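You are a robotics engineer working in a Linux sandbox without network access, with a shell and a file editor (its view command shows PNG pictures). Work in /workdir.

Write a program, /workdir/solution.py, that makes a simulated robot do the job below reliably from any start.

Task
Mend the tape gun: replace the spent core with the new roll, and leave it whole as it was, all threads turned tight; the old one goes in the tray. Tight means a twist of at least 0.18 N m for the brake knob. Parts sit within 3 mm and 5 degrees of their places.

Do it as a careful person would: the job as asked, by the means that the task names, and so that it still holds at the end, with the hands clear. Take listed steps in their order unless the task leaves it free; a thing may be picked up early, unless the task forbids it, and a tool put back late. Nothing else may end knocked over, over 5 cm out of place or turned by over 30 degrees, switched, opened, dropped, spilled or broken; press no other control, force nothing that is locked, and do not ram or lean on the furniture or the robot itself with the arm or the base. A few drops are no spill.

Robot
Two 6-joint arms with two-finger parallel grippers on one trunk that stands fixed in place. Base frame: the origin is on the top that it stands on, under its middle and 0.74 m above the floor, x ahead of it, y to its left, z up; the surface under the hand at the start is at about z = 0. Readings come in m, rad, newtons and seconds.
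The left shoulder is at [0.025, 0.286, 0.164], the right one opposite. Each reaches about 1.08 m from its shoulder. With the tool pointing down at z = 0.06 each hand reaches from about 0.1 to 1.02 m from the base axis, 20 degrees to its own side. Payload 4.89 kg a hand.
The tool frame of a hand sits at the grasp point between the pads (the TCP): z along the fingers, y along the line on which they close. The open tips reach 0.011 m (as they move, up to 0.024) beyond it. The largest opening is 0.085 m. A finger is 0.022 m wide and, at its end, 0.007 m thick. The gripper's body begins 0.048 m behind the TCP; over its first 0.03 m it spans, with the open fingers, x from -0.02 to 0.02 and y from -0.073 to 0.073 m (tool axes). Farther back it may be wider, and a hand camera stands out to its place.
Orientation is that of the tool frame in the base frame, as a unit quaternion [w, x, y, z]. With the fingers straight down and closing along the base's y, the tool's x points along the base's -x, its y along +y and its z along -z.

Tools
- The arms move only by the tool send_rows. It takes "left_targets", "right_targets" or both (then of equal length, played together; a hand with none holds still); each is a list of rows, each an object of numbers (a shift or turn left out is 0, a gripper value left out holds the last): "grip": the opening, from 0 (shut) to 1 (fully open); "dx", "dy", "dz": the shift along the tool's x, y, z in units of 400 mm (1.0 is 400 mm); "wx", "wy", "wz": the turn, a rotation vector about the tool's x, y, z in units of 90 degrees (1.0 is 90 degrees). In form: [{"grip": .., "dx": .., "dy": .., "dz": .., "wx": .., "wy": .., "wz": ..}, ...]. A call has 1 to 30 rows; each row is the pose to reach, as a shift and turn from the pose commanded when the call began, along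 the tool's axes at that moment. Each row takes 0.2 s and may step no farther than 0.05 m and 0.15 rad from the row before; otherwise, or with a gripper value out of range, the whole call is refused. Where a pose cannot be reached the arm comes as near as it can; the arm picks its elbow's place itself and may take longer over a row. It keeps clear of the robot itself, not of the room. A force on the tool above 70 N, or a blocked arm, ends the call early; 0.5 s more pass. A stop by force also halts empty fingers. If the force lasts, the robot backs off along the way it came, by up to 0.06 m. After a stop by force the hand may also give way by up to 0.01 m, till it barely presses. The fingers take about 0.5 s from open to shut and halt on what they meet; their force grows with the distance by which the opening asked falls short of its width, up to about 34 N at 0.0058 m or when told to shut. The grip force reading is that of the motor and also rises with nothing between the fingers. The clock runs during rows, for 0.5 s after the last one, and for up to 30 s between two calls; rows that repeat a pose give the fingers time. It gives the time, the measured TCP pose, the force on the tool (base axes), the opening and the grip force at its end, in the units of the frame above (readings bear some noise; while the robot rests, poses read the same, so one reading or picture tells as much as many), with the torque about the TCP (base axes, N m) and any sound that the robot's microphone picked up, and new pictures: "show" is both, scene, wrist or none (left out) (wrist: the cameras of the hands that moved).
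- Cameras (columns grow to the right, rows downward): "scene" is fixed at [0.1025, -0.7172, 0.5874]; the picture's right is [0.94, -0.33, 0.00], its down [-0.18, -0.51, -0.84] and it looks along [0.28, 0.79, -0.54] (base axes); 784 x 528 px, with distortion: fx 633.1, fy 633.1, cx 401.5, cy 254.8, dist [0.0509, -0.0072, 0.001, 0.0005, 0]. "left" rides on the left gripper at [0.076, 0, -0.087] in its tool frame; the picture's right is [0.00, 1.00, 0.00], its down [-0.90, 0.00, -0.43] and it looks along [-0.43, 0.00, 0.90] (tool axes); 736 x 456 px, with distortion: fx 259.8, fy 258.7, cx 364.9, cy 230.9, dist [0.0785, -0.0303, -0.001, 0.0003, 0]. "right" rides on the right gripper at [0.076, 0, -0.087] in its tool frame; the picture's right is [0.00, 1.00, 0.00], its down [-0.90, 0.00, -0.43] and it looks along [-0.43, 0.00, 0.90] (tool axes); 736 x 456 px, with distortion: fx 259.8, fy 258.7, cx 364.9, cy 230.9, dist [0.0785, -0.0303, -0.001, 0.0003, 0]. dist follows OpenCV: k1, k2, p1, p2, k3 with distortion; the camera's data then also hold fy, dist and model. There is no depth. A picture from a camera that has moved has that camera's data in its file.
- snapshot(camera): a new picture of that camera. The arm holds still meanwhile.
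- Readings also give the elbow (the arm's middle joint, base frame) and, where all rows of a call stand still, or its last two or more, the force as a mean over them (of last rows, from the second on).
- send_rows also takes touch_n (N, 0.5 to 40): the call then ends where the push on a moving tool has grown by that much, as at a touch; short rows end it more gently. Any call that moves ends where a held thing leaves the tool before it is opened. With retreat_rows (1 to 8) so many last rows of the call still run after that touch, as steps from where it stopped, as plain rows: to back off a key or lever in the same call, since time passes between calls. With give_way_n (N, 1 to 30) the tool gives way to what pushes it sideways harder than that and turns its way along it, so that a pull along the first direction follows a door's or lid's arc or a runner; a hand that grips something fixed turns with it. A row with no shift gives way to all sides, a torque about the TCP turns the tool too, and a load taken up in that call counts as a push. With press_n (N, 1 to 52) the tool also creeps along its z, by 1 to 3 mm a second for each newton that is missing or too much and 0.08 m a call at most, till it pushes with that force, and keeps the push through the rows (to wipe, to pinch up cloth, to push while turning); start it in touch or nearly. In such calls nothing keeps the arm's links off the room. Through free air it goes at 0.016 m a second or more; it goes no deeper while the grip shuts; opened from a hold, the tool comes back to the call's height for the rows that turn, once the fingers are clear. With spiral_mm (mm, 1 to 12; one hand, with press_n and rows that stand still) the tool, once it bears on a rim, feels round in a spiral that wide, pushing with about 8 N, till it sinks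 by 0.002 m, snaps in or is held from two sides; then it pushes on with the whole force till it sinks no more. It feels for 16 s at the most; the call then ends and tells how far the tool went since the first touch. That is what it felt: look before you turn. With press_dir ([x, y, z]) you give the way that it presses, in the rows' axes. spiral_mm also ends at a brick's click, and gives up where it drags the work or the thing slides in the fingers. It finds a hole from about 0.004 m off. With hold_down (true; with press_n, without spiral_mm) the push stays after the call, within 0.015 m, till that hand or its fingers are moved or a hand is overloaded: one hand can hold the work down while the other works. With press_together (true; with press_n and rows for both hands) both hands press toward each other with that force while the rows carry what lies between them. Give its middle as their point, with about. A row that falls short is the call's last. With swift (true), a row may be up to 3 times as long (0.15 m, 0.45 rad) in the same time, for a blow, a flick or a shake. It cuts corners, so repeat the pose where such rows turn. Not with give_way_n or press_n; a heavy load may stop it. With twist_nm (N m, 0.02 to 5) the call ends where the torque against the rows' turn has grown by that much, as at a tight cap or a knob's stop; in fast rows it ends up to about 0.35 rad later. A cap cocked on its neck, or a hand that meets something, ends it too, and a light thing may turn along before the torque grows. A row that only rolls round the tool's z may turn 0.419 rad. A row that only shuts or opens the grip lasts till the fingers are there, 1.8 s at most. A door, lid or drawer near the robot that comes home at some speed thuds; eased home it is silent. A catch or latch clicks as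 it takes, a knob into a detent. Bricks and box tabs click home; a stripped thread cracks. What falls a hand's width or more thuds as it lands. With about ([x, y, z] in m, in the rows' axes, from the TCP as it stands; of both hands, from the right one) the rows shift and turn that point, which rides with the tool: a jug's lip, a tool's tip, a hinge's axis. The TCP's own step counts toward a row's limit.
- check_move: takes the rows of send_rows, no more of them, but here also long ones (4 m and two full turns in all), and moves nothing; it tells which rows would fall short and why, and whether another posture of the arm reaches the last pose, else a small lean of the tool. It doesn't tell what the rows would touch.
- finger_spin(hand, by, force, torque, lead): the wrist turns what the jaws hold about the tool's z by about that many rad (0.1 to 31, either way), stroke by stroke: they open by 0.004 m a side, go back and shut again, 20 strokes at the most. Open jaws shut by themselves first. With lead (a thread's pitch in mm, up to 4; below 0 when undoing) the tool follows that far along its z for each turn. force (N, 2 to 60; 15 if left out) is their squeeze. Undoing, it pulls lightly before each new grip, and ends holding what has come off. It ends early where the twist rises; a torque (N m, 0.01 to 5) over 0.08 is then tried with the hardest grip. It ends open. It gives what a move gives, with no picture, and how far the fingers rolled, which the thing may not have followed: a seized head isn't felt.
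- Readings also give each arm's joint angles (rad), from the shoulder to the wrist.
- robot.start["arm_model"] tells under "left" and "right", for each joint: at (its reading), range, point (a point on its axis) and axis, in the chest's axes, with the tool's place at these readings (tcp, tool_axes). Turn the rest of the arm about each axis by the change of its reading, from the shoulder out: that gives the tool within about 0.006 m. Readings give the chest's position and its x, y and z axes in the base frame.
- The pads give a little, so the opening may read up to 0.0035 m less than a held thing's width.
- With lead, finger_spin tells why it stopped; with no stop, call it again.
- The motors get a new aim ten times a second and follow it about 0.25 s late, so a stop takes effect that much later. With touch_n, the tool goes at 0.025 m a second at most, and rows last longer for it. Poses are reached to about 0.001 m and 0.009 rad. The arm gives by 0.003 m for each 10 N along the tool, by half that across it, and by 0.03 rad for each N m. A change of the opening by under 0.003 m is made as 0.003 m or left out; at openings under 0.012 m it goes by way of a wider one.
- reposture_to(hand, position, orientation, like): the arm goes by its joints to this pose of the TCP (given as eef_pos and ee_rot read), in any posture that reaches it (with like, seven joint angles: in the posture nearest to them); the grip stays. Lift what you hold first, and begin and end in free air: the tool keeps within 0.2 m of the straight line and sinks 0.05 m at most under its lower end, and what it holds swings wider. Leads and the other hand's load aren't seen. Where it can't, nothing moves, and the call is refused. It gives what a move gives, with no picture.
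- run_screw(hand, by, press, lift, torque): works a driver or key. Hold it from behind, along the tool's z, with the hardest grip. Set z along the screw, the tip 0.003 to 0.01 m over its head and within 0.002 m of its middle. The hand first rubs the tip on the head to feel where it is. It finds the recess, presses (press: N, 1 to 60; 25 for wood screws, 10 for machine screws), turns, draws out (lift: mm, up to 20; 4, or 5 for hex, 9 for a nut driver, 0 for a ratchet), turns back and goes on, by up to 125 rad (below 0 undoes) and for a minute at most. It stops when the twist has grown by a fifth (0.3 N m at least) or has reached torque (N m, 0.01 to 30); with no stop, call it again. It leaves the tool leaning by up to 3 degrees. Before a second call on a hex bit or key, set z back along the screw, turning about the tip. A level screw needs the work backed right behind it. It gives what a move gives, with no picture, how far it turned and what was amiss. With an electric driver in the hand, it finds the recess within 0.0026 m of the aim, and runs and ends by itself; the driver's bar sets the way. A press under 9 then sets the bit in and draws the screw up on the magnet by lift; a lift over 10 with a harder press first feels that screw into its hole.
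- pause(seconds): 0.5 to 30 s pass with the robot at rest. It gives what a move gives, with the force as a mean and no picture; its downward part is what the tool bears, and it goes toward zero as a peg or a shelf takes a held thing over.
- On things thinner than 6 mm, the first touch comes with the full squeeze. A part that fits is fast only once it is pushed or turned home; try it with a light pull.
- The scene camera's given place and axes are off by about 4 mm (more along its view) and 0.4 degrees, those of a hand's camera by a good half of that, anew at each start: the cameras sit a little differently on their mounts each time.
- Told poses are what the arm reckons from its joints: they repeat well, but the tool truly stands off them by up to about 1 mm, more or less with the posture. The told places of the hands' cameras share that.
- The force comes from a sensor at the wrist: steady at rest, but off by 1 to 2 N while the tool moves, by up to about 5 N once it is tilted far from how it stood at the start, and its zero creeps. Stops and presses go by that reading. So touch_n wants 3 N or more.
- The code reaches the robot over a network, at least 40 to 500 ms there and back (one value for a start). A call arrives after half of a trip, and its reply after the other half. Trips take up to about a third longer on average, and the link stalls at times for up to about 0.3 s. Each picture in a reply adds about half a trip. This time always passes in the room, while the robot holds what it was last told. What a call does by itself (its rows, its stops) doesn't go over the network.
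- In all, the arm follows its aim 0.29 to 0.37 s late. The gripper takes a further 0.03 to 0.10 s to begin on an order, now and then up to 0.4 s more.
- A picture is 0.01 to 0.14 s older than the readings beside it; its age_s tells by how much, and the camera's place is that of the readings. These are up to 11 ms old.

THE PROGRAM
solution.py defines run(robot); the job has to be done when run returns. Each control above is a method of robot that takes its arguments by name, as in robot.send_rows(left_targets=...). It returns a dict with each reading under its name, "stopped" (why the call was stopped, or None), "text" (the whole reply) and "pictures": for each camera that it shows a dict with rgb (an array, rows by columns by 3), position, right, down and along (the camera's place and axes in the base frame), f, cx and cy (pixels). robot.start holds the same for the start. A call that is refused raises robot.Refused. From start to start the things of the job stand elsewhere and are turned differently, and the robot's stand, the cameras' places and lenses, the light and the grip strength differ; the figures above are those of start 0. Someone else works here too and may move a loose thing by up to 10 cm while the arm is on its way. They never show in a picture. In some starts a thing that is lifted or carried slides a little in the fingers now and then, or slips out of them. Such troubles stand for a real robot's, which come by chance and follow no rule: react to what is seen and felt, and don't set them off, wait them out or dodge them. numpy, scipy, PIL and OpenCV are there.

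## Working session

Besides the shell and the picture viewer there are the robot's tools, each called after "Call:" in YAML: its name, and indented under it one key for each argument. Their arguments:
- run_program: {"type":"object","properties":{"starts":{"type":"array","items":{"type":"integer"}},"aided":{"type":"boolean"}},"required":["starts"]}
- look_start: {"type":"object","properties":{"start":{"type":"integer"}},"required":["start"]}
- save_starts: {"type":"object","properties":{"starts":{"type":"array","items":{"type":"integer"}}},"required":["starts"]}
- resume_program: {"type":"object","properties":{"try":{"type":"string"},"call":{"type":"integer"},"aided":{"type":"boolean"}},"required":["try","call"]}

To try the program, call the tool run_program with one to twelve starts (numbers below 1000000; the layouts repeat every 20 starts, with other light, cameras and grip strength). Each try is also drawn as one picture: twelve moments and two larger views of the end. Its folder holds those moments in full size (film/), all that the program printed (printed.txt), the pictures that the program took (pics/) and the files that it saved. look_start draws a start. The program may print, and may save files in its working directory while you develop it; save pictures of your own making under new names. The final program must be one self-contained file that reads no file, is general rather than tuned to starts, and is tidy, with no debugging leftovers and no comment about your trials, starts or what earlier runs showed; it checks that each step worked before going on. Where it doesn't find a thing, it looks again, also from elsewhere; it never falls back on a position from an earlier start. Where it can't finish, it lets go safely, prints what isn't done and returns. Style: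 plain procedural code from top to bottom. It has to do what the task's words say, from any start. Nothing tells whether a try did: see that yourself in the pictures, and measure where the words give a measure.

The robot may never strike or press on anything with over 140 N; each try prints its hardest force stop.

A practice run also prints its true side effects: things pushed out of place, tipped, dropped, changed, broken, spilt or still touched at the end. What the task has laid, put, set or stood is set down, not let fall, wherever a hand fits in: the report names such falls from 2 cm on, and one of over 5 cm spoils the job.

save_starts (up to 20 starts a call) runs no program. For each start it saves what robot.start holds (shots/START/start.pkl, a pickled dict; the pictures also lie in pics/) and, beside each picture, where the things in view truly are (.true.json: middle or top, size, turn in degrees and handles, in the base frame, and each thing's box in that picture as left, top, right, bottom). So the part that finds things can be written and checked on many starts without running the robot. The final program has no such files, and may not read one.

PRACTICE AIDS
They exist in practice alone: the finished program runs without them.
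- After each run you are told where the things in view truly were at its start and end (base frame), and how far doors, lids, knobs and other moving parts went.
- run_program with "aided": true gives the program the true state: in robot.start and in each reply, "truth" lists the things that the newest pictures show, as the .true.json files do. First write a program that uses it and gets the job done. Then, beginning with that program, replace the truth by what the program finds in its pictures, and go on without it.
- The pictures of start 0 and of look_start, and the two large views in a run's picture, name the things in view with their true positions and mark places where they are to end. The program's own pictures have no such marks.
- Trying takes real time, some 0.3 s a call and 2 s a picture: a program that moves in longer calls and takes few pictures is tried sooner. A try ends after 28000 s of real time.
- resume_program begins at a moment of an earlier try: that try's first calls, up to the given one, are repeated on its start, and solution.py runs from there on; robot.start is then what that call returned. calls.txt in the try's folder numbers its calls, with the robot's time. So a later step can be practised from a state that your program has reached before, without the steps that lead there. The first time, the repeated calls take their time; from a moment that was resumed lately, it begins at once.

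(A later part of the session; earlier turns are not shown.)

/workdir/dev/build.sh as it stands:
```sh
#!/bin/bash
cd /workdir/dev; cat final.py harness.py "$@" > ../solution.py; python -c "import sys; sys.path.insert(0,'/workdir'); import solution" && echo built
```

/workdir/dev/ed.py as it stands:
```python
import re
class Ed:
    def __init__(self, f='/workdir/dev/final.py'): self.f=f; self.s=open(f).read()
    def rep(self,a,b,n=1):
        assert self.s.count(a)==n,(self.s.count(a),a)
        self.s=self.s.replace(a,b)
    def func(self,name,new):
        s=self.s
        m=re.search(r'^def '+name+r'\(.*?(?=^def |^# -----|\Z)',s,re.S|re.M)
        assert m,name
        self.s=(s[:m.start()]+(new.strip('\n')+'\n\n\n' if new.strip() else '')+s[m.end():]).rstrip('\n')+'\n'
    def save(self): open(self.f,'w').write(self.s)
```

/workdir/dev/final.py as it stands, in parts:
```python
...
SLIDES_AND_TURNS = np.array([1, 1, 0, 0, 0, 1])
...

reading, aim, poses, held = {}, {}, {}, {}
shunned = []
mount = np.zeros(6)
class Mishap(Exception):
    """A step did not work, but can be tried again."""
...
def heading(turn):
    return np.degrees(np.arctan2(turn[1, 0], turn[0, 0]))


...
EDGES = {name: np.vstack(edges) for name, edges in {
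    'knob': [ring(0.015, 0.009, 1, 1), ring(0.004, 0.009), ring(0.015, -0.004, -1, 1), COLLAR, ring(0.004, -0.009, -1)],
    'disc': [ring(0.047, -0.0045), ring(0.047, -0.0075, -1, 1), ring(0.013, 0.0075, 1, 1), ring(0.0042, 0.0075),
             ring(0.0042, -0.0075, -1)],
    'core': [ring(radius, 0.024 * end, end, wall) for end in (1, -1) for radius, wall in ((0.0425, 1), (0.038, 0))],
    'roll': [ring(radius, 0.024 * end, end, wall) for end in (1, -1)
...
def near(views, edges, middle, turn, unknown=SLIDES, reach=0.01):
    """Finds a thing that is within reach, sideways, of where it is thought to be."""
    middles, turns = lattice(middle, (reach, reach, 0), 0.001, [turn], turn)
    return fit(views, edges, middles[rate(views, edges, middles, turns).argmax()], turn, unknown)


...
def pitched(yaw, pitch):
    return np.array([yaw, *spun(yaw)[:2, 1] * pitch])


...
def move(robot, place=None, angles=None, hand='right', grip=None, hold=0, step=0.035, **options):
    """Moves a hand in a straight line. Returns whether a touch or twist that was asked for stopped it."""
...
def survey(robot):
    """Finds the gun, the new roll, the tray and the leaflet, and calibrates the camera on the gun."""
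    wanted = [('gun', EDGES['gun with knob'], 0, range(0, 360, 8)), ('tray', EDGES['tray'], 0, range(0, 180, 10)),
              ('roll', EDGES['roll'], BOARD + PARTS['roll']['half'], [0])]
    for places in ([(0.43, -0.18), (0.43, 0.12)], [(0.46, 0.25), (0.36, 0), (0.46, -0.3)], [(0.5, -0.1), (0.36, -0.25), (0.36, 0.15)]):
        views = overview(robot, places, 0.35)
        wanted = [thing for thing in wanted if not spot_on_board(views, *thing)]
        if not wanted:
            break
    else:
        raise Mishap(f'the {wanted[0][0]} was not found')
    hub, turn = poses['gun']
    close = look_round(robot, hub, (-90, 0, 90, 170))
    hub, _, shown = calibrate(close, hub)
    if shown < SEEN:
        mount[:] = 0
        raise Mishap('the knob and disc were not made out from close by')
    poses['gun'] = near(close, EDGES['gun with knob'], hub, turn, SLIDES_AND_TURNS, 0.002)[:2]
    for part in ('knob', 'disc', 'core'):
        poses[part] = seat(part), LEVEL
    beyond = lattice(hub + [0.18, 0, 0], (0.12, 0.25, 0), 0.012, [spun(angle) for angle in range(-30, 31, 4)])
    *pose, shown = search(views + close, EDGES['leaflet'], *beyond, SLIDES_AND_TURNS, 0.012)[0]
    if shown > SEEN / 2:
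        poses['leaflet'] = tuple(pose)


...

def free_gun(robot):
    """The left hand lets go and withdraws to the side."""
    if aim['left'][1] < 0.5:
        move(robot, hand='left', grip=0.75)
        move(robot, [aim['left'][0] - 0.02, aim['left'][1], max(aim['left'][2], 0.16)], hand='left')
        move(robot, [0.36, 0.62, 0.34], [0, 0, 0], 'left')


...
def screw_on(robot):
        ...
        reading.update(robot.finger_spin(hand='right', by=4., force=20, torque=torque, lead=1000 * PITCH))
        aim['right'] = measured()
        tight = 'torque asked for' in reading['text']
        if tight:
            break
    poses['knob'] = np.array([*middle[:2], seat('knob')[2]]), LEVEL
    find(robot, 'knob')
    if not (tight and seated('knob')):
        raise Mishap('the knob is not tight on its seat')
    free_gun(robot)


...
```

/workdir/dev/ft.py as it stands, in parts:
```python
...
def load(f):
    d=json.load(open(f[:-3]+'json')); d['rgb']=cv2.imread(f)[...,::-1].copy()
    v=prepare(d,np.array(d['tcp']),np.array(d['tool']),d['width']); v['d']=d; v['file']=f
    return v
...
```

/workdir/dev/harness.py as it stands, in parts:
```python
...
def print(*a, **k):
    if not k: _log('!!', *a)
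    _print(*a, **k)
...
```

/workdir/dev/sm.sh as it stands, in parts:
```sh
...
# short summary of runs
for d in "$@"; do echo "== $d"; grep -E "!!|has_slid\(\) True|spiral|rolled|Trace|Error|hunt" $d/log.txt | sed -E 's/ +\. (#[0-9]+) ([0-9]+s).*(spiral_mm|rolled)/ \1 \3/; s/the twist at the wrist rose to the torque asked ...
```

```bash
cd /workdir; awk '/> confirm\(roll\)/{c=1} c' runs/022_start213/log.txt | grep -vE "snap|search\(\)|check|near\(\)" | sed -E 's/; the commanded pose.*//' | cut -c1-190 | head -190; grep -c check runs/022_start213/log.txt
```

```text
> confirm(roll)
 . #167 298s r [367.4 -241.7 135.3] [0.0 -0.1 -0.2] F[0.5 0.7 0.1] T[-0.08 0.11 -0.03] w68.8  
 . #169 300s r [367.5 -241.5 135.2] [79.9 0.1 -0.2] F[0.6 0.1 0.3] T[0.01 0.09 -0.01] w68.8  
 = measure(roll) [368.9 -238.8 32.2] h0.0 t0.3 q0.88 TRUE [369 -239 33] y74 t0 
> pick(roll)
 = roomiest(roll) [416.7 -242.6 63.1] [81.2 -19.8 3.1] 0.02 
 . #172 303s r [418.3 -229.6 135.6] [81.1 -20.1 2.6] F[0.7 1.0 1.1] T[-0.09 0.08 -0.04] w33.6  
 . #173 304s r [418.0 -230.6 96.8] [81.1 -20.1 2.7] F[1.0 1.0 1.7] T[-0.06 0.12 -0.04] w33.6  
 . #175 306s r [417.9 -230.6 96.9] [81.1 -20.1 2.7] F[0.9 0.9 1.3] T[-0.07 0.10 -0.03] w33.6  
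 . #176 307s r [418.9 -231.0 95.8] [81.2 -19.8 3.1] F[0.9 1.0 1.5] T[-0.07 0.12 -0.03] w33.6  
 . #177 310s r [416.7 -242.4 62.8] [81.2 -19.8 3.1] F[0.9 1.2 1.5] T[-0.10 0.12 -0.02] w33.6 {'touch_n': 5} 
 . #178 311s r [416.7 -242.4 62.8] [81.2 -19.6 3.2] F[0.2 1.1 1.4] T[-0.24 0.00 0.01] w21.8  
> set_down()
 = roomiest(roll) [273.0 -373.8 62.9] [81.2 -19.8 3.1] 0 
 . #180 312s r [416.7 -242.5 75.1] [81.2 -19.7 3.1] F[0.6 1.0 -2.0] T[-0.14 -0.03 -0.04] w21.8  
 . #181 314s r [273.5 -373.7 114.3] [81.2 -19.7 3.1] F[1.6 1.3 -1.5] T[-0.14 0.09 -0.07] w21.8  
 . #182 317s r [272.9 -373.8 70.6] [81.2 -19.7 3.1] F[0.9 1.1 -1.0] T[-0.10 0.00 -0.02] w21.8 {'touch_n': 4} 
 . #183 319s r [273.6 -373.1 62.8] [81.2 -19.7 3.1] F[0.8 1.2 -0.8] T[-0.12 -0.03 -0.04] w21.8 {'touch_n': 4} stopped in row 7 (right hand): TOUCH
 . #184 320s r [273.6 -373.1 62.9] [81.2 -19.7 3.1] F[1.0 1.0 1.6] T[-0.07 0.10 -0.05] w33.9  
 . #185 322s r [273.3 -372.8 97.5] [81.2 -19.7 3.0] F[1.1 0.9 0.4] T[-0.09 0.15 -0.05] w33.9  
## shoved roll {'name': 'new roll', 'centre': [0.227, -0.37, 0.033], 'size': [0.116, 0.116, 0.048], 'yaw': 74.0, 'tilt': 0, 'foot_top_z': [0.009, 0.057]}
> put_on(roll)
 > confirm(roll)
  . #186 323s r [273.0 -373.2 134.6] [81.2 -19.7 3.0] F[1.1 1.0 0.7] T[-0.11 0.13 -0.06] w33.9  
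  . #187 325s r [274.3 -369.2 134.5] [80.0 0.3 0.2] F[0.4 -0.3 0.1] T[0.06 0.04 -0.01] w67.8  
  . #189 327s r [274.2 -369.3 134.3] [0.0 0.1 -0.2] F[0.6 -0.2 0.4] T[0.05 0.08 0.00] w67.8  
  = measure(roll) [226.1 -369.8 32.5] h-0.0 t0.4 q0.85 TRUE [227 -370 33] y74 t0 
 > lay_out(roll)
  > pick(roll)
   = roomiest(roll) [273.5 -377.0 63.0] [81.2 -0.0 0.0] 0.0 
   . #192 331s r [273.3 -377.2 134.7] [81.4 0.1 0.2] F[0.3 0.1 0.2] T[-0.01 0.03 -0.02] w33.9  
   . #193 333s r [272.7 -377.0 97.8] [81.4 0.1 0.2] F[0.5 0.0 0.8] T[0.02 0.10 -0.02] w33.9  
   . #195 334s r [272.7 -377.0 97.8] [81.4 0.1 0.2] F[0.5 -0.3 0.9] T[0.06 0.08 -0.01] w33.9  
   . #196 336s r [273.6 -377.6 97.7] [80.9 -0.1 -0.1] F[0.4 0.0 0.6] T[0.00 0.08 0.01] w33.9  
   . #197 338s r [273.8 -377.5 63.2] [80.9 -0.1 -0.1] F[0.4 -0.4 0.7] T[0.07 0.05 0.01] w33.9 {'touch_n': 5} 
   . #198 339s r [273.8 -377.5 63.1] [80.9 -0.0 -0.2] F[-0.7 0.3 2.1] T[0.08 0.00 0.02] w20.8  
  = free_spot() [367.1 -253.4 9.0] 
  > set_down()
   = roomiest(roll) [414.5 -260.7 63.2] [81.2 0.0 -0.0] 0 
   . #200 341s r [273.4 -377.1 75.5] [80.9 -0.1 -0.4] F[0.5 -0.2 -2.5] T[0.02 -0.02 -0.02] w20.8  
   . #201 343s r [415.5 -260.8 115.1] [80.9 -0.0 -0.3] F[0.0 -0.2 -2.6] T[0.01 -0.12 -0.02] w20.8  
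   . #202 346s r [414.9 -261.3 71.9] [80.9 -0.0 -0.3] F[0.1 -0.1 -1.8] T[0.00 -0.08 -0.01] w20.8 {'touch_n': 4} 
   . #203 348s r [415.3 -261.4 63.5] [80.9 -0.0 -0.3] F[-0.1 -0.1 -1.6] T[0.02 -0.09 -0.01] w20.8 {'touch_n': 4} stopped in row 8 (right hand): TOUCH
   . #204 349s r [415.3 -261.4 63.5] [80.9 -0.0 -0.3] F[0.4 -0.3 1.0] T[0.06 0.09 0.00] w33.3  
   . #205 350s r [415.0 -261.3 97.5] [80.9 -0.0 -0.3] F[0.3 -0.5 0.4] T[0.09 0.08 -0.01] w33.3  
  > confirm(roll)
   . #206 352s r [414.9 -261.4 134.3] [80.9 -0.0 -0.3] F[0.5 0.1 0.1] T[-0.02 0.09 -0.01] w33.3  
   . #207 353s r [368.6 -254.0 134.1] [80.3 0.1 0.1] F[0.8 -0.4 0.6] T[0.07 0.12 0.01] w68.5  
   . #209 356s r [368.4 -253.9 134.8] [0.1 -0.0 0.1] F[0.6 -0.2 0.6] T[0.05 0.08 -0.03] w68.5  
   = measure(roll) [368.9 -253.7 32.6] h-0.3 t0.2 q0.88 TRUE [369 -254 33] y74 t0 
 . #211 358s r [406.5 -78.4 134.6] [0.2 -0.0 0.1] F[0.7 -0.7 0.3] T[0.11 0.10 0.00] w68.5  
 . #213 361s r [406.6 -78.6 134.6] [80.0 0.1 0.1] F[0.6 -0.7 0.7] T[0.12 0.08 -0.02] w68.5  
 = stands_at(gun) True [407.9 -77.9 -0.0] h81.4 t0.0 
 > pick(roll)
  = roomiest(roll) [416.3 -260.9 63.0] [81.4 -0.0 0.0] 0.0 
  . #216 364s r [415.7 -261.1 134.0] [81.4 0.2 0.1] F[0.5 0.3 0.4] T[-0.02 0.08 -0.01] w34.6  
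  . #217 366s r [415.8 -261.0 97.6] [81.4 0.1 0.1] F[0.7 -0.1 1.2] T[0.04 0.13 0.00] w34.6  
  . #219 368s r [415.9 -261.0 97.7] [81.4 0.1 0.1] F[0.8 0.1 1.0] T[0.00 0.13 -0.01] w34.6  
  . #220 370s r [415.9 -261.0 63.0] [81.4 0.1 0.1] F[1.0 0.3 0.5] T[-0.04 0.16 0.01] w34.6 {'touch_n': 5} 
  . #221 371s r [415.8 -261.0 63.0] [81.4 0.1 -0.1] F[-0.3 -0.5 2.0] T[-0.08 0.05 -0.02] w20.8  
 > slip_on(roll)
  = roomiest(roll) [455.3 -85.1 69.5] [81.4 0.0 -0.0] 0 
  . #223 374s r [416.6 -260.7 156.8] [81.4 0.1 -0.1] F[0.6 0.1 -2.7] T[-0.02 -0.01 -0.02] w20.5  
  . #224 376s r [455.0 -85.3 156.9] [81.4 0.3 0.2] F[0.4 -0.8 -2.0] T[0.10 -0.06 0.01] w20.5  
  . #225 377s r [455.3 -85.4 125.3] [81.4 0.2 0.1] F[0.5 -0.3 -1.9] T[0.04 -0.03 0.01] w20.5  
  = has_slid() False expected [407.8 -78.1 95.4] h-0.0 t0.3 
  . #227 379s r [455.2 -85.5 125.2] [81.4 0.1 0.1] F[0.4 0.0 -1.6] T[0.00 -0.04 0.01] w20.5  
  . #228 382s r [455.0 -85.3 72.6] [81.4 0.1 0.1] F[1.0 -0.3 -0.7] T[0.03 0.02 0.00] w20.5 {'touch_n': 5} stopped in row 2 (right hand): TOUCH
  . #229 384s r [454.9 -85.3 72.6] [81.4 0.2 0.1] F[0.8 -0.3 0.8] T[0.04 0.12 0.00] w32.0  
  . #230 385s r [454.5 -85.1 107.6] [81.4 0.1 0.1] F[0.7 0.0 0.1] T[0.01 0.11 -0.03] w32.0  
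 > confirm(roll)
  . #231 386s r [454.5 -85.4 134.3] [81.4 0.1 0.1] F[0.7 -0.1 0.4] T[0.03 0.12 -0.01] w32.0  
  . #232 387s r [407.7 -77.8 134.7] [80.2 0.2 0.1] F[1.2 -0.3 0.4] T[0.04 0.19 -0.01] w67.8  
  . #234 390s r [407.8 -77.9 134.4] [0.1 -0.2 -0.0] F[1.3 -0.1 1.1] T[0.04 0.18 0.00] w67.8  
  = measure(roll) [408.2 -77.6 39.1] h-0.0 t0.6 q0.87 TRUE [408 -78 40] y73 t0 
  = stands_at(gun) True [408.3 -77.5 -0.0] h81.6 t0.0 
> confirm(disc)
 . #236 393s r [237.9 -174.6 135.2] [0.1 -0.2 -0.1] F[1.1 -0.1 0.4] T[0.03 0.16 0.00] w67.8  
 . #238 396s r [237.9 -174.5 134.8] [80.2 -0.0 -0.2] F[1.3 -0.1 0.7] T[0.02 0.19 0.00] w67.8  
 = measure(disc) [237.9 -174.0 15.7] h-0.0 t1.0 q0.71 TRUE [237 -175 17] y81 t0 
> pick(disc)
 = roomiest(disc) [238.4 -169.1 39.5] [81.6 -19.8 2.9] 0.02 
 . #241 398s r [240.7 -157.6 135.0] [81.8 -20.0 3.0] F[0.8 0.5 1.2] T[-0.03 0.10 -0.05] w47.4  
 . #242 400s r [240.0 -157.7 72.2] [81.8 -20.0 3.1] F[1.4 0.6 2.0] T[-0.01 0.16 -0.05] w47.4  
 . #244 401s r [240.1 -157.7 72.3] [81.8 -19.9 3.0] F[1.1 0.5 1.8] T[0.01 0.12 -0.04] w47.4  
 . #245 404s r [237.8 -169.4 40.4] [81.8 -19.9 3.0] F[0.9 0.7 1.5] T[-0.03 0.08 -0.04] w47.4 {'touch_n': 5} 
 . #246 406s r [237.8 -169.4 40.4] [81.8 -20.0 3.0] F[1.0 0.6 1.6] T[-0.03 0.09 -0.04] w25.9  
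> set_down()
 = roomiest(disc) [220.8 -314.6 40.2] [81.6 -19.8 2.9] 0 
 . #248 407s r [238.7 -169.9 52.6] [81.8 -20.0 3.0] F[0.7 0.5 0.4] T[-0.05 0.11 -0.03] w25.9  
 . #249 409s r [221.0 -314.8 92.7] [81.8 -20.0 3.0] F[1.6 0.9 0.8] T[-0.08 0.20 -0.08] w25.9  
 . #250 412s r [221.1 -314.8 49.2] [81.8 -20.0 3.0] F[0.7 1.2 1.3] T[-0.10 0.07 -0.02] w25.9 {'touch_n': 4} 
 . #251 414s r [221.2 -314.9 40.4] [81.8 -20.0 3.0] F[1.2 1.0 2.5] T[-0.07 0.17 -0.06] w25.9 {'touch_n': 4} stopped in row 7 (right hand): TOUCH
 . #252 415s r [221.2 -314.9 40.4] [81.8 -20.0 3.0] F[1.5 1.3 1.9] T[-0.09 0.19 -0.07] w37.8  
 . #253 416s r [221.0 -314.7 75.2] [81.8 -20.0 3.0] F[1.1 0.9 1.1] T[-0.08 0.14 -0.07] w37.8  
## shoved disc {'name': 'keeper disc', 'centre': [0.22, -0.32, 0.017], 'size': [0.094, 0.094, 0.015], 'yaw': 81.0, 'tilt': 0, 'foot_top_z': [0.009, 0.024]}
> put_on(disc)
 > confirm(disc)
  . #254 418s r [221.0 -314.8 134.4] [81.8 -20.0 3.0] F[1.5 0.5 1.2] T[-0.04 0.17 -0.08] w37.8  
  . #255 419s r [256.3 -320.2 135.5] [80.2 -0.2 0.0] F[0.5 -0.2 0.3] T[0.03 0.09 0.01] w68.8  
  . #257 422s r [256.2 -320.4 135.4] [-0.1 -0.1 0.1] F[0.5 -0.2 0.4] T[0.02 0.08 -0.01] w68.8  
  = measure(disc) [220.4 -319.6 15.7] h0.2 t1.4 q0.85 TRUE [220 -320 17] y81 t0 
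 > lay_out(disc)
  > pick(disc)
   = roomiest(disc) [221.1 -314.8 39.5] [81.6 -19.8 2.9] 0.02 
   . #286 431s r [222.7 -303.1 134.6] [81.4 -19.7 2.8] F[1.3 0.6 1.4] T[-0.02 0.17 -0.07] w46.7  
   . #287 433s r [222.0 -303.1 72.3] [81.4 -19.7 2.8] F[1.3 1.1 1.5] T[-0.10 0.14 -0.03] w46.7  
   . #289 435s r [222.1 -303.1 72.4] [81.4 -19.6 2.8] F[1.3 0.9 1.6] T[-0.06 0.15 -0.03] w46.7  
   . #290 437s r [221.1 -314.7 39.5] [81.2 -19.7 2.8] F[1.1 1.1 1.9] T[-0.08 0.13 -0.04] w46.7 {'touch_n': 5} 
   . #291 439s r [221.0 -314.6 39.5] [81.4 -19.6 2.8] F[1.2 1.0 1.7] T[-0.07 0.15 -0.05] w25.9  
  = free_spot() [323.3 -202.5 9.0] 
  > set_down()
   = roomiest(disc) [324.0 -197.3 39.6] [81.6 -19.8 2.9] 0 
   . #293 440s r [220.5 -314.6 51.6] [81.4 -19.6 2.8] F[1.4 1.2 0.3] T[-0.13 0.18 -0.08] w25.9  
   . #294 442s r [324.3 -197.9 91.6] [81.4 -19.6 2.8] F[0.7 0.6 1.1] T[-0.05 0.08 -0.04] w25.9  
   . #295 445s r [324.3 -197.7 48.2] [81.4 -19.7 2.8] F[1.0 1.2 1.3] T[-0.09 0.13 -0.05] w25.9 {'touch_n': 4} 
   . #296 447s r [324.6 -197.7 39.6] [81.4 -19.7 2.8] F[1.5 1.0 2.0] T[-0.08 0.16 -0.04] w25.9 {'touch_n': 4} stopped in row 7 (right hand): TOUCH
   . #297 448s r [324.6 -197.7 39.6] [81.4 -19.7 2.8] F[1.1 0.9 1.7] T[-0.06 0.13 -0.03] w37.8  
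   . #298 449s r [324.2 -197.7 74.7] [81.4 -19.6 2.8] F[1.1 1.1 0.8] T[-0.16 0.14 -0.06] w37.8  
  > confirm(disc)
   . #299 451s r [324.4 -197.4 135.0] [81.4 -19.6 2.8] F[1.0 0.9 0.5] T[-0.11 0.13 -0.07] w37.8  
   . #300 452s r [324.1 -202.5 135.0] [80.3 -0.0 -0.3] F[0.5 -0.2 0.4] T[0.02 0.08 -0.03] w67.5  
   . #302 455s r [324.1 -202.5 134.9] [0.2 0.1 -0.1] F[0.8 0.4 -0.1] T[-0.05 0.12 -0.02] w67.5  
   = measure(disc) [323.9 -202.8 16.1] h-0.2 t1.3 q0.78 TRUE [324 -204 17] y81 t0 
 . #304 457s r [407.7 -77.3 134.9] [0.2 -0.1 0.1] F[0.5 0.1 0.4] T[-0.01 0.07 0.00] w67.5  
 . #306 460s r [407.6 -77.2 134.6] [80.2 0.0 -0.0] F[0.8 -0.6 0.7] T[0.08 0.13 -0.02] w67.5  
 = stands_at(gun) True [408.1 -77.4 -0.0] h81.6 t0.0 
 > pick(disc)
  = roomiest(disc) [323.7 -202.9 38.0] [81.6 -0.0 0.0] 0.0 
  . #309 463s r [323.8 -202.5 134.5] [81.5 -0.1 0.1] F[1.2 0.3 0.2] T[-0.03 0.16 0.01] w46.7  
  . #310 465s r [323.0 -202.7 73.4] [81.5 -0.1 0.2] F[1.1 -0.1 0.9] T[0.02 0.15 0.01] w46.7  
  . #312 466s r [323.0 -202.8 73.4] [81.5 -0.1 0.2] F[0.8 -0.1 0.6] T[0.01 0.10 0.01] w46.7  
  . #313 468s r [323.5 -202.1 37.8] [81.5 -0.1 0.2] F[0.8 -0.2 0.8] T[0.03 0.11 -0.01] w46.7 {'touch_n': 5} 
  . #314 470s r [323.5 -202.1 37.9] [81.5 -0.1 0.2] F[0.5 0.1 1.0] T[-0.03 0.08 -0.01] w25.9  
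 > slip_on(disc)
  = roomiest(disc) [408.1 -77.4 92.1] [81.6 0.0 0.0] 0 
  . #316 473s r [323.7 -202.2 132.6] [81.5 -0.1 0.2] F[0.8 0.2 -0.2] T[-0.02 0.14 -0.02] w25.9  
  . #317 475s r [407.8 -76.7 132.2] [81.5 -0.1 0.2] F[0.5 -0.4 0.1] T[0.05 0.07 -0.03] w25.9  
  . #318 476s r [408.1 -76.8 129.0] [81.5 -0.1 0.2] F[1.0 0.0 0.3] T[-0.01 0.14 -0.02] w25.9  
  = has_slid() False expected [408.0 -76.9 107.7] h-0.1 t0.2 
  . #320 478s r [408.1 -76.8 129.0] [81.5 -0.1 0.2] F[1.0 -0.4 0.4] T[0.05 0.13 -0.02] w25.9  
  . #321 480s r [407.7 -76.8 92.6] [81.5 -0.1 0.2] F[0.6 -0.1 2.3] T[-0.03 0.15 -0.01] w25.9 {'touch_n': 5} stopped in row 2 (right hand): TOUCH
  . #322 482s r [407.6 -76.8 92.5] [81.5 -0.1 0.2] F[0.8 0.1 0.9] T[0.00 0.14 -0.01] w37.8  
  . #323 483s r [407.8 -76.8 128.0] [81.5 -0.1 0.2] F[0.4 0.5 -0.3] T[-0.08 0.07 -0.04] w37.8  
 > confirm(disc)
  . #324 484s r [407.5 -76.8 134.8] [81.5 -0.1 0.2] F[1.0 0.0 -0.3] T[0.00 0.13 -0.01] w37.8  
  . #325 485s r [407.5 -76.8 134.9] [80.1 0.2 -0.0] F[1.0 0.3 0.0] T[-0.04 0.13 -0.03] w67.5  
  . #327 488s r [407.5 -76.8 134.8] [0.1 0.0 -0.1] F[1.1 0.3 -0.5] T[-0.03 0.18 -0.04] w67.5  
  = measure(disc) [407.5 -77.5 71.2] h-0.1 t1.0 q0.80 TRUE [408 -78 71] y81 t0 
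  = stands_at(gun) True [407.4 -77.5 -0.0] h81.6 t0.0 
> confirm(knob)
 . #329 491s r [451.5 -169.6 134.9] [0.2 0.0 -0.1] F[0.6 0.2 0.4] T[-0.03 0.09 -0.01] w67.5  
 . #331 493s r [451.5 -169.4 134.7] [80.2 0.2 0.1] F[0.7 0.5 0.2] T[-0.06 0.11 0.00] w67.5  
 = measure(knob) [451.5 -169.3 17.4] h0.0 t0.6 q0.90 TRUE [452 -170 18] y-160 t0 
> pick(knob)
 = roomiest(knob) [450.4 -164.1 38.4] [101.6 -19.6 -4.0] 0.02 
 . #334 496s r [448.3 -152.1 134.9] [101.6 -19.3 -4.0] F[0.6 0.6 0.7] T[-0.05 0.11 -0.07] w46.7  
 . #335 497s r [448.6 -152.7 71.3] [101.6 -19.2 -4.1] F[0.8 1.0 1.2] T[-0.09 0.12 -0.07] w46.7  
 . #337 499s r [448.5 -152.7 71.4] [101.6 -19.2 -4.1] F[0.5 1.2 1.3] T[-0.13 0.07 -0.05] w46.7  
 . #338 500s r [447.7 -152.0 71.3] [101.6 -20.0 -4.2] F[0.7 1.3 1.0] T[-0.12 0.10 -0.08] w46.7  
 . #339 502s r [449.9 -163.9 38.2] [101.6 -20.0 -4.2] F[0.6 1.2 1.5] T[-0.10 0.09 -0.05] w46.7 {'touch_n': 5} 
 . #340 504s r [449.9 -163.9 38.2] [101.6 -20.0 -4.2] F[0.4 0.8 1.7] T[-0.07 0.07 -0.04] w29.4  
> set_down()
 = roomiest(knob) [218.9 -294.6 38.3] [101.6 -19.6 -4.0] 0 
 . #342 506s r [449.9 -164.1 49.3] [101.6 -20.0 -4.2] F[0.5 1.0 0.1] T[-0.12 0.08 -0.08] w29.4  
 . #343 508s r [219.0 -294.7 90.1] [101.8 -19.8 -4.1] F[1.2 1.2 1.2] T[-0.11 0.19 -0.12] w29.4  
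 . #344 511s r [218.9 -294.8 46.1] [101.8 -19.8 -4.1] F[1.1 0.9 1.0] T[-0.10 0.17 -0.08] w29.4 {'touch_n': 4} 
 . #345 513s r [219.3 -294.7 38.2] [101.8 -19.8 -4.1] F[0.8 1.4 2.2] T[-0.09 0.09 -0.07] w29.4 {'touch_n': 4} stopped in row 7 (right hand): TOUCH
 . #346 514s r [219.2 -294.7 38.2] [101.8 -19.8 -4.1] F[0.8 1.1 1.4] T[-0.08 0.13 -0.06] w41.6  
 . #347 516s r [218.9 -294.8 73.0] [101.8 -19.7 -4.2] F[0.8 1.2 0.9] T[-0.13 0.11 -0.10] w41.6  
## shoved knob {'name': 'brake knob', 'centre': [0.22, -0.301, 0.018], 'size': [0.03, 0.029, 0.018], 'yaw': -160.0, 'tilt': 0, 'foot_top_z': [0.009, 0.027]}
> screw_on()
 > confirm(knob)
  . #348 517s r [218.8 -294.9 134.6] [101.8 -19.7 -4.2] F[0.8 1.0 0.6] T[-0.11 0.11 -0.09] w41.6  
  . #349 519s r [243.3 -300.4 134.8] [79.9 0.1 -0.1] F[0.5 0.0 0.5] T[0.00 0.09 -0.03] w68.5  
  . #351 522s r [243.4 -300.6 134.5] [-0.2 -0.2 -0.1] F[0.7 -0.1 0.5] T[0.01 0.11 -0.01] w68.5  
  = measure(knob) [219.9 -300.5 17.5] h0.2 t1.7 q0.88 TRUE [220 -301 18] y-160 t0 
 > start_knob()
  > lay_out(knob)
   > pick(knob)
    = roomiest(knob) [220.5 -294.9 38.4] [81.6 -19.8 2.9] 0.02 
    . #380 532s r [221.9 -283.1 134.7] [81.6 -20.0 2.9] F[1.5 0.5 0.9] T[-0.03 0.20 -0.07] w46.4  
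    . #381 533s r [221.4 -283.3 71.4] [81.5 -20.0 2.9] F[1.6 0.5 1.7] T[0.00 0.18 -0.06] w46.4  
    . #383 535s r [221.5 -283.3 71.5] [81.5 -20.0 2.9] F[1.8 0.7 1.7] T[-0.03 0.20 -0.08] w46.4  
    . #384 536s r [222.6 -283.1 71.4] [81.5 -20.0 2.9] F[1.7 0.8 1.3] T[-0.05 0.18 -0.09] w46.4  
    . #385 538s r [221.1 -295.2 38.3] [81.5 -19.6 2.8] F[1.3 1.2 1.8] T[-0.07 0.16 -0.06] w46.4 {'touch_n': 5} 
    . #386 540s r [221.1 -295.0 38.3] [81.5 -19.5 2.7] F[1.4 1.1 1.5] T[-0.08 0.18 -0.05] w29.4  
   = free_spot() [432.4 -192.5 9.0] 
   > set_down()
    = roomiest(knob) [433.2 -187.0 38.3] [81.6 -19.8 2.9] 0 
52
```

```bash
cd /workdir/runs; python - <<'E'
import glob,json,numpy as np,re
for d in ['022_start213','014_start102','014_start106','014_start107','014_start111']:
    last=None; print(d)
    for f in sorted(glob.glob(d+'/v*.json')):
        j=json.load(open(f)); T={t['name']:t for t in j['truth'] or []}
        g=T.get('green tape gun')
        if not g: continue
        hub=[T[n]['centre'][:2] for n in ('spent core','new roll','keeper disc') if n in T and abs(T[n]['centre'][0]-0.407)<0.01 and abs(T[n]['centre'][1]-g['centre'][1]+0.051)<0.012 and T[n]['centre'][2]<0.075][:1]
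        s=(g['centre'][:2],g['yaw'],hub)
        if hub and s!=last: print('  ',f[-9:-5],s); last=s
E
grep -hE "rolled|crack|sound|heard" 019_*/log.txt 022*/log.txt | sed -E 's/; the commanded pose.*//' | cut -c1-330; grep -E " l \[" 022*/log.txt | cut -c1-150
```

```text
022_start213
   v001 ([0.335, -0.029], 80.0, [[0.407, -0.08]])
   v011 ([0.335, -0.028], 81.0, [[0.408, -0.079]])
   v037 ([0.335, -0.028], 81.0, [[0.408, -0.078]])
   v051 ([0.335, -0.028], 81.0, [[0.409, -0.078]])
   v061 ([0.335, -0.028], 82.0, [[0.409, -0.077]])
   v072 ([0.335, -0.028], 83.0, [[0.409, -0.076]])
   v075 ([0.335, -0.028], 83.0, [[0.41, -0.076]])
   v076 ([0.335, -0.028], 83.0, [[0.409, -0.075]])
   v078 ([0.334, -0.027], 84.0, [[0.409, -0.074]])
014_start102
   v001 ([0.335, 0.071], 80.0, [[0.407, 0.02]])
   v009 ([0.335, 0.071], 81.0, [[0.408, 0.021]])
   v011 ([0.335, 0.071], 82.0, [[0.408, 0.021]])
   v031 ([0.336, 0.07], 82.0, [[0.409, 0.021]])
   v039 ([0.34, 0.073], 76.0, [[0.408, 0.017]])
   v043 ([0.34, 0.072], 77.0, [[0.409, 0.017]])
   v046 ([0.34, 0.072], 77.0, [[0.409, 0.018]])
   v047 ([0.34, 0.072], 77.0, [[0.409, 0.017]])
   v048 ([0.34, 0.072], 77.0, [[0.409, 0.018]])
   v049 ([0.341, 0.072], 77.0, [[0.409, 0.016]])
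   v050 ([0.34, 0.072], 77.0, [[0.409, 0.016]])
014_start106
   v001 ([0.335, 0.071], 80.0, [[0.407, 0.02]])
   v009 ([0.335, 0.071], 81.0, [[0.408, 0.02]])
   v011 ([0.335, 0.071], 81.0, [[0.408, 0.021]])
   v031 ([0.336, 0.071], 81.0, [[0.41, 0.02]])
   v043 ([0.336, 0.071], 82.0, [[0.41, 0.021]])
   v046 ([0.336, 0.071], 82.0, [[0.41, 0.022]])
   v049 ([0.337, 0.071], 82.0, [[0.41, 0.021]])
014_start107
   v001 ([0.335, 0.071], 80.0, [[0.407, 0.02]])
   v009 ([0.335, 0.071], 81.0, [[0.408, 0.021]])
   v011 ([0.335, 0.071], 81.0, [[0.408, 0.022]])
   v031 ([0.336, 0.071], 82.0, [[0.409, 0.022]])
   v043 ([0.336, 0.071], 81.0, [[0.409, 0.021]])
   v044 ([0.336, 0.071], 81.0, [[0.409, 0.022]])
   v045 ([0.336, 0.072], 82.0, [[0.409, 0.022]])
   v047 ([0.336, 0.072], 82.0, [[0.409, 0.023]])
   v049 ([0.336, 0.072], 81.0, [[0.409, 0.023]])
   v050 ([0.336, 0.072], 82.0, [[0.409, 0.023]])
   v052 ([0.336, 0.073], 82.0, [[0.409, 0.024]])
   v053 ([0.336, 0.073], 82.0, [[0.409, 0.023]])
   v055 ([0.336, 0.073], 82.0, [[0.41, 0.023]])
   v056 ([0.336, 0.073], 82.0, [[0.41, 0.024]])
014_start111
   v001 ([0.335, 0.071], 80.0, [[0.407, 0.02]])
   v009 ([0.335, 0.071], 81.0, [[0.407, 0.02]])
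   v011 ([0.335, 0.071], 81.0, [[0.407, 0.021]])
   v031 ([0.334, 0.071], 81.0, [[0.407, 0.021]])
   v043 ([0.334, 0.072], 80.0, [[0.407, 0.021]])
   v045 ([0.334, 0.072], 80.0, [[0.406, 0.021]])
   v049 ([0.334, 0.072], 80.0, [[0.406, 0.02]])
 . #310 488s r [408.2 125.0 105.7] [92.4 -0.5 -0.0] F[0.0 0.7 0.8] T[-0.11 -0.01 -0.01] w44.8 {'hand': 'right', 'by': 4.0, 'force': 20, 'torque': 0.38, 'lead': 1.25} fingers rolled: 0.803 | strokes: 2 | stopped: the twist at the wrist rose to the torque asked for
 . #307 625s r [410.7 -29.4 106.0] [93.7 -0.0 -0.0] F[-0.1 0.1 -0.5] T[-0.01 -0.01 0.00] w44.9 {'hand': 'right', 'by': 4.0, 'force': 20, 'torque': 0.38, 'lead': 1.25} fingers rolled: 0.524 | strokes: 2 | stopped: the twist at the wrist rose to the torque asked for
 . #375 673s r [409.1 74.3 106.4] [90.2 -0.0 -0.0] F[0.0 0.4 -0.2] T[-0.06 0.01 0.01] w44.0 {'hand': 'right', 'by': 4.0, 'force': 20, 'torque': 0.38, 'lead': 1.25} fingers rolled: 0.14 | strokes: 2 | stopped: the twist at the wrist rose to the torque asked for
 . #317 548s r [407.0 119.1 106.1] [63.1 -0.2 0.0] F[0.6 0.3 2.0] T[-0.05 0.09 -0.01] w43.7 {'hand': 'right', 'by': 4.0, 'force': 20, 'torque': 0.38, 'lead': 1.25} fingers rolled: 3.84 | strokes: 4 | stopped: the twist at the wrist rose to the torque asked for
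 . #336 623s r [409.1 15.5 106.1] [113.9 -0.0 0.2] F[-0.1 0.5 -0.5] T[-0.06 -0.02 -0.02] w43.9 {'hand': 'right', 'by': 4.0, 'force': 20, 'torque': 0.38, 'lead': 1.25} fingers rolled: 0.454 | strokes: 2 | stopped: the twist at the wrist rose to the torque asked for
 . #310 528s r [409.7 -81.3 106.6] [95.8 -0.2 -0.0] F[-0.7 -0.1 0.8] T[0.01 -0.08 0.02] w44.9 {'hand': 'right', 'by': 4.0, 'force': 20, 'torque': 0.38, 'lead': 1.25} fingers rolled: 0.681 | strokes: 2 | stopped: the twist at the wrist rose to the torque asked for
 . #321 506s r [410.4 -27.9 106.9] [108.1 -0.2 -0.1] F[0.3 0.0 0.0] T[0.01 0.04 0.02] w44.4 {'hand': 'right', 'by': 4.0, 'force': 20, 'torque': 0.38, 'lead': 1.25} fingers rolled: 0.628 | strokes: 2 | stopped: the twist at the wrist rose to the torque asked for
 . #514 784s r [408.8 -75.1 106.5] [76.8 -0.4 0.1] F[0.5 0.1 0.0] T[-0.03 0.08 -0.01] w43.5 {'hand': 'right', 'by': 4.0, 'force': 20, 'torque': 0.38, 'lead': 1.25} fingers rolled: 0.227 | strokes: 2 | stopped: the twist at the wrist rose to the torque asked for
. #1 1s l [550.9 109.8 380.1] [0.0 0.0 -0.1] F[-0.2 0.3 0.0] T[-0.04 -0.03 -0.01] w85.1  
. #3 4s l [550.9 109.8 380.0] [0.0 0.0 -0.1] F[0.1 0.1 -0.2] T[0.00 0.02 -0.01] w64.3  
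. #4 5s l [530.8 109.9 380.2] [0.0 0.0 -0.1] F[0.2 0.0 0.1] T[0.03 0.03 0.00] w64.3  
. #5 9s l [359.4 620.2 339.9] [-0.0 -0.1 -0.1] F[-0.2 0.0 0.1] T[0.03 -0.01 0.02] w64.3  
   . #22 41s l [240.2 53.1 220.3] [11.4 0.4 -0.2] F[0.0 0.3 0.3] T[-0.05 0.02 0.02] w64.3  
   . #23 43s l [221.3 -70.2 120.2] [11.7 2.6 -11.7] F[0.1 0.1 -0.2] T[-0.01 0.04 0.04] w64.3  
   . #24 47s l [241.0 -66.1 40.2] [11.5 2.3 -11.8] F[0.1 -0.5 0.4] T[0.06 0.03 0.07] w64.3 {'touch_n': 6} 
   . #25 49s l [241.0 -66.1 40.4] [11.5 2.3 -11.5] F[0.5 -0.4 0.7] T[0.06 0.08 0.05] w36.8  
  . #105 202s l [241.4 -66.3 40.6] [11.4 2.3 -11.5] F[0.1 -0.5 0.0] T[0.07 0.03 0.04] w64.0  
  . #106 204s l [221.2 -66.1 160.6] [11.4 2.3 -11.6] F[0.1 -0.5 0.1] T[0.07 0.02 0.03] w64.0  
  . #107 209s l [359.4 620.8 340.1] [0.3 -0.1 0.2] F[-0.5 -0.8 -0.4] T[0.12 -0.08 0.01] w64.0  
  . #399 561s l [243.4 52.5 219.9] [13.0 0.2 -0.1] F[-0.1 0.0 0.9] T[-0.01 -0.01 0.02] w64.0  
  . #400 563s l [224.7 -72.2 120.0] [13.2 3.0 -11.7] F[0.2 -0.6 1.0] T[0.09 0.08 0.07] w64.0  
  . #401 567s l [244.3 -68.1 39.6] [13.2 3.0 -11.7] F[-0.4 -0.2 1.4] T[0.01 0.00 0.04] w64.0 {'touch_n': 6} 
  . #402 569s l [244.1 -68.0 40.0] [12.8 2.8 -11.6] F[-1.9 1.0 2.0] T[-0.23 -0.40 0.23] w36.8  
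 . #417 589s l [244.2 -68.0 39.8] [12.9 2.8 -11.6] F[-0.2 -0.4 0.8] T[0.05 0.00 0.06] w64.0  
 . #418 591s l [224.4 -68.1 160.0] [12.9 2.8 -11.6] F[-0.2 -0.4 0.4] T[0.03 0.01 0.04] w64.0  
 . #419 596s l [358.5 620.6 340.9] [0.3 -0.1 0.5] F[-0.4 -0.2 0.5] T[0.04 -0.04 0.01] w64.0  
  . #436 619s l [244.1 50.4 219.9] [13.7 0.3 0.3] F[-0.1 0.5 0.3] T[-0.06 0.00 0.01] w64.0  
  . #437 621s l [225.5 -73.9 119.8] [13.9 3.1 -11.5] F[0.1 -0.9 0.7] T[0.11 0.05 0.07] w64.0  
  . #438 626s l [244.6 -69.2 39.7] [13.9 3.0 -11.5] F[-0.1 -1.0 0.8] T[0.13 0.02 0.07] w64.0 {'touch_n': 6} 
  . #439 627s l [244.5 -69.1 40.0] [13.7 2.9 -11.4] F[0.8 -2.6 0.9] T[0.30 0.38 -0.12] w36.8  
 . #520 792s l [243.9 -69.4 39.8] [13.9 2.7 -11.5] F[0.2 -0.4 0.4] T[0.04 0.06 0.03] w64.0  
 . #521 793s l [224.6 -68.6 159.8] [13.9 2.6 -11.5] F[0.3 -0.5 0.3] T[0.07 0.07 0.05] w64.0  
 . #522 798s l [355.9 622.0 338.1] [0.7 -0.3 -0.0] F[0.0 0.5 0.5] T[-0.07 0.01 0.02] w64.0  
```

```bash
cd /workdir/dev; python - <<'E'
from ed import *
e=Ed()
e.rep("""reading, aim, poses, held = {}, {}, {}, {}
""","""reading, aim, poses, held, home = {}, {}, {}, {}, {}
""")
e.rep("""    poses['gun'] = near(close, EDGES['gun with knob'], hub, turn, SLIDES_AND_TURNS, 0.002)[:2]
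""","""    poses['gun'] = home['gun'] = near(close, EDGES['gun with knob'], hub, turn, SLIDES_AND_TURNS, 0.002)[:2]
""")
e.rep("""def free_gun(robot):""","""def ease_back(robot):
    \"\"\"The left hand slides the gun back by the little that it has crept during the work.\"\"\"
    (hub, turn), (first_hub, first_turn) = poses['gun'], home['gun']
    back = first_turn @ turn.T
    if np.linalg.norm(first_hub - hub) < 0.015 and abs(heading(back)) < 12:
        angles = pitched(aim['left'][3] + heading(back), -12)
        move(robot, first_hub + back @ (aim['left'][:3] - hub), angles, 'left', step=0.003, touch_n=10)


def free_gun(robot):""")
e.rep("""        raise Mishap('the knob is not tight on its seat')
""","""        raise Mishap('the knob is not tight on its seat')
    ease_back(robot)
""")
e.save()
E
./build.sh
```

```text
built
```

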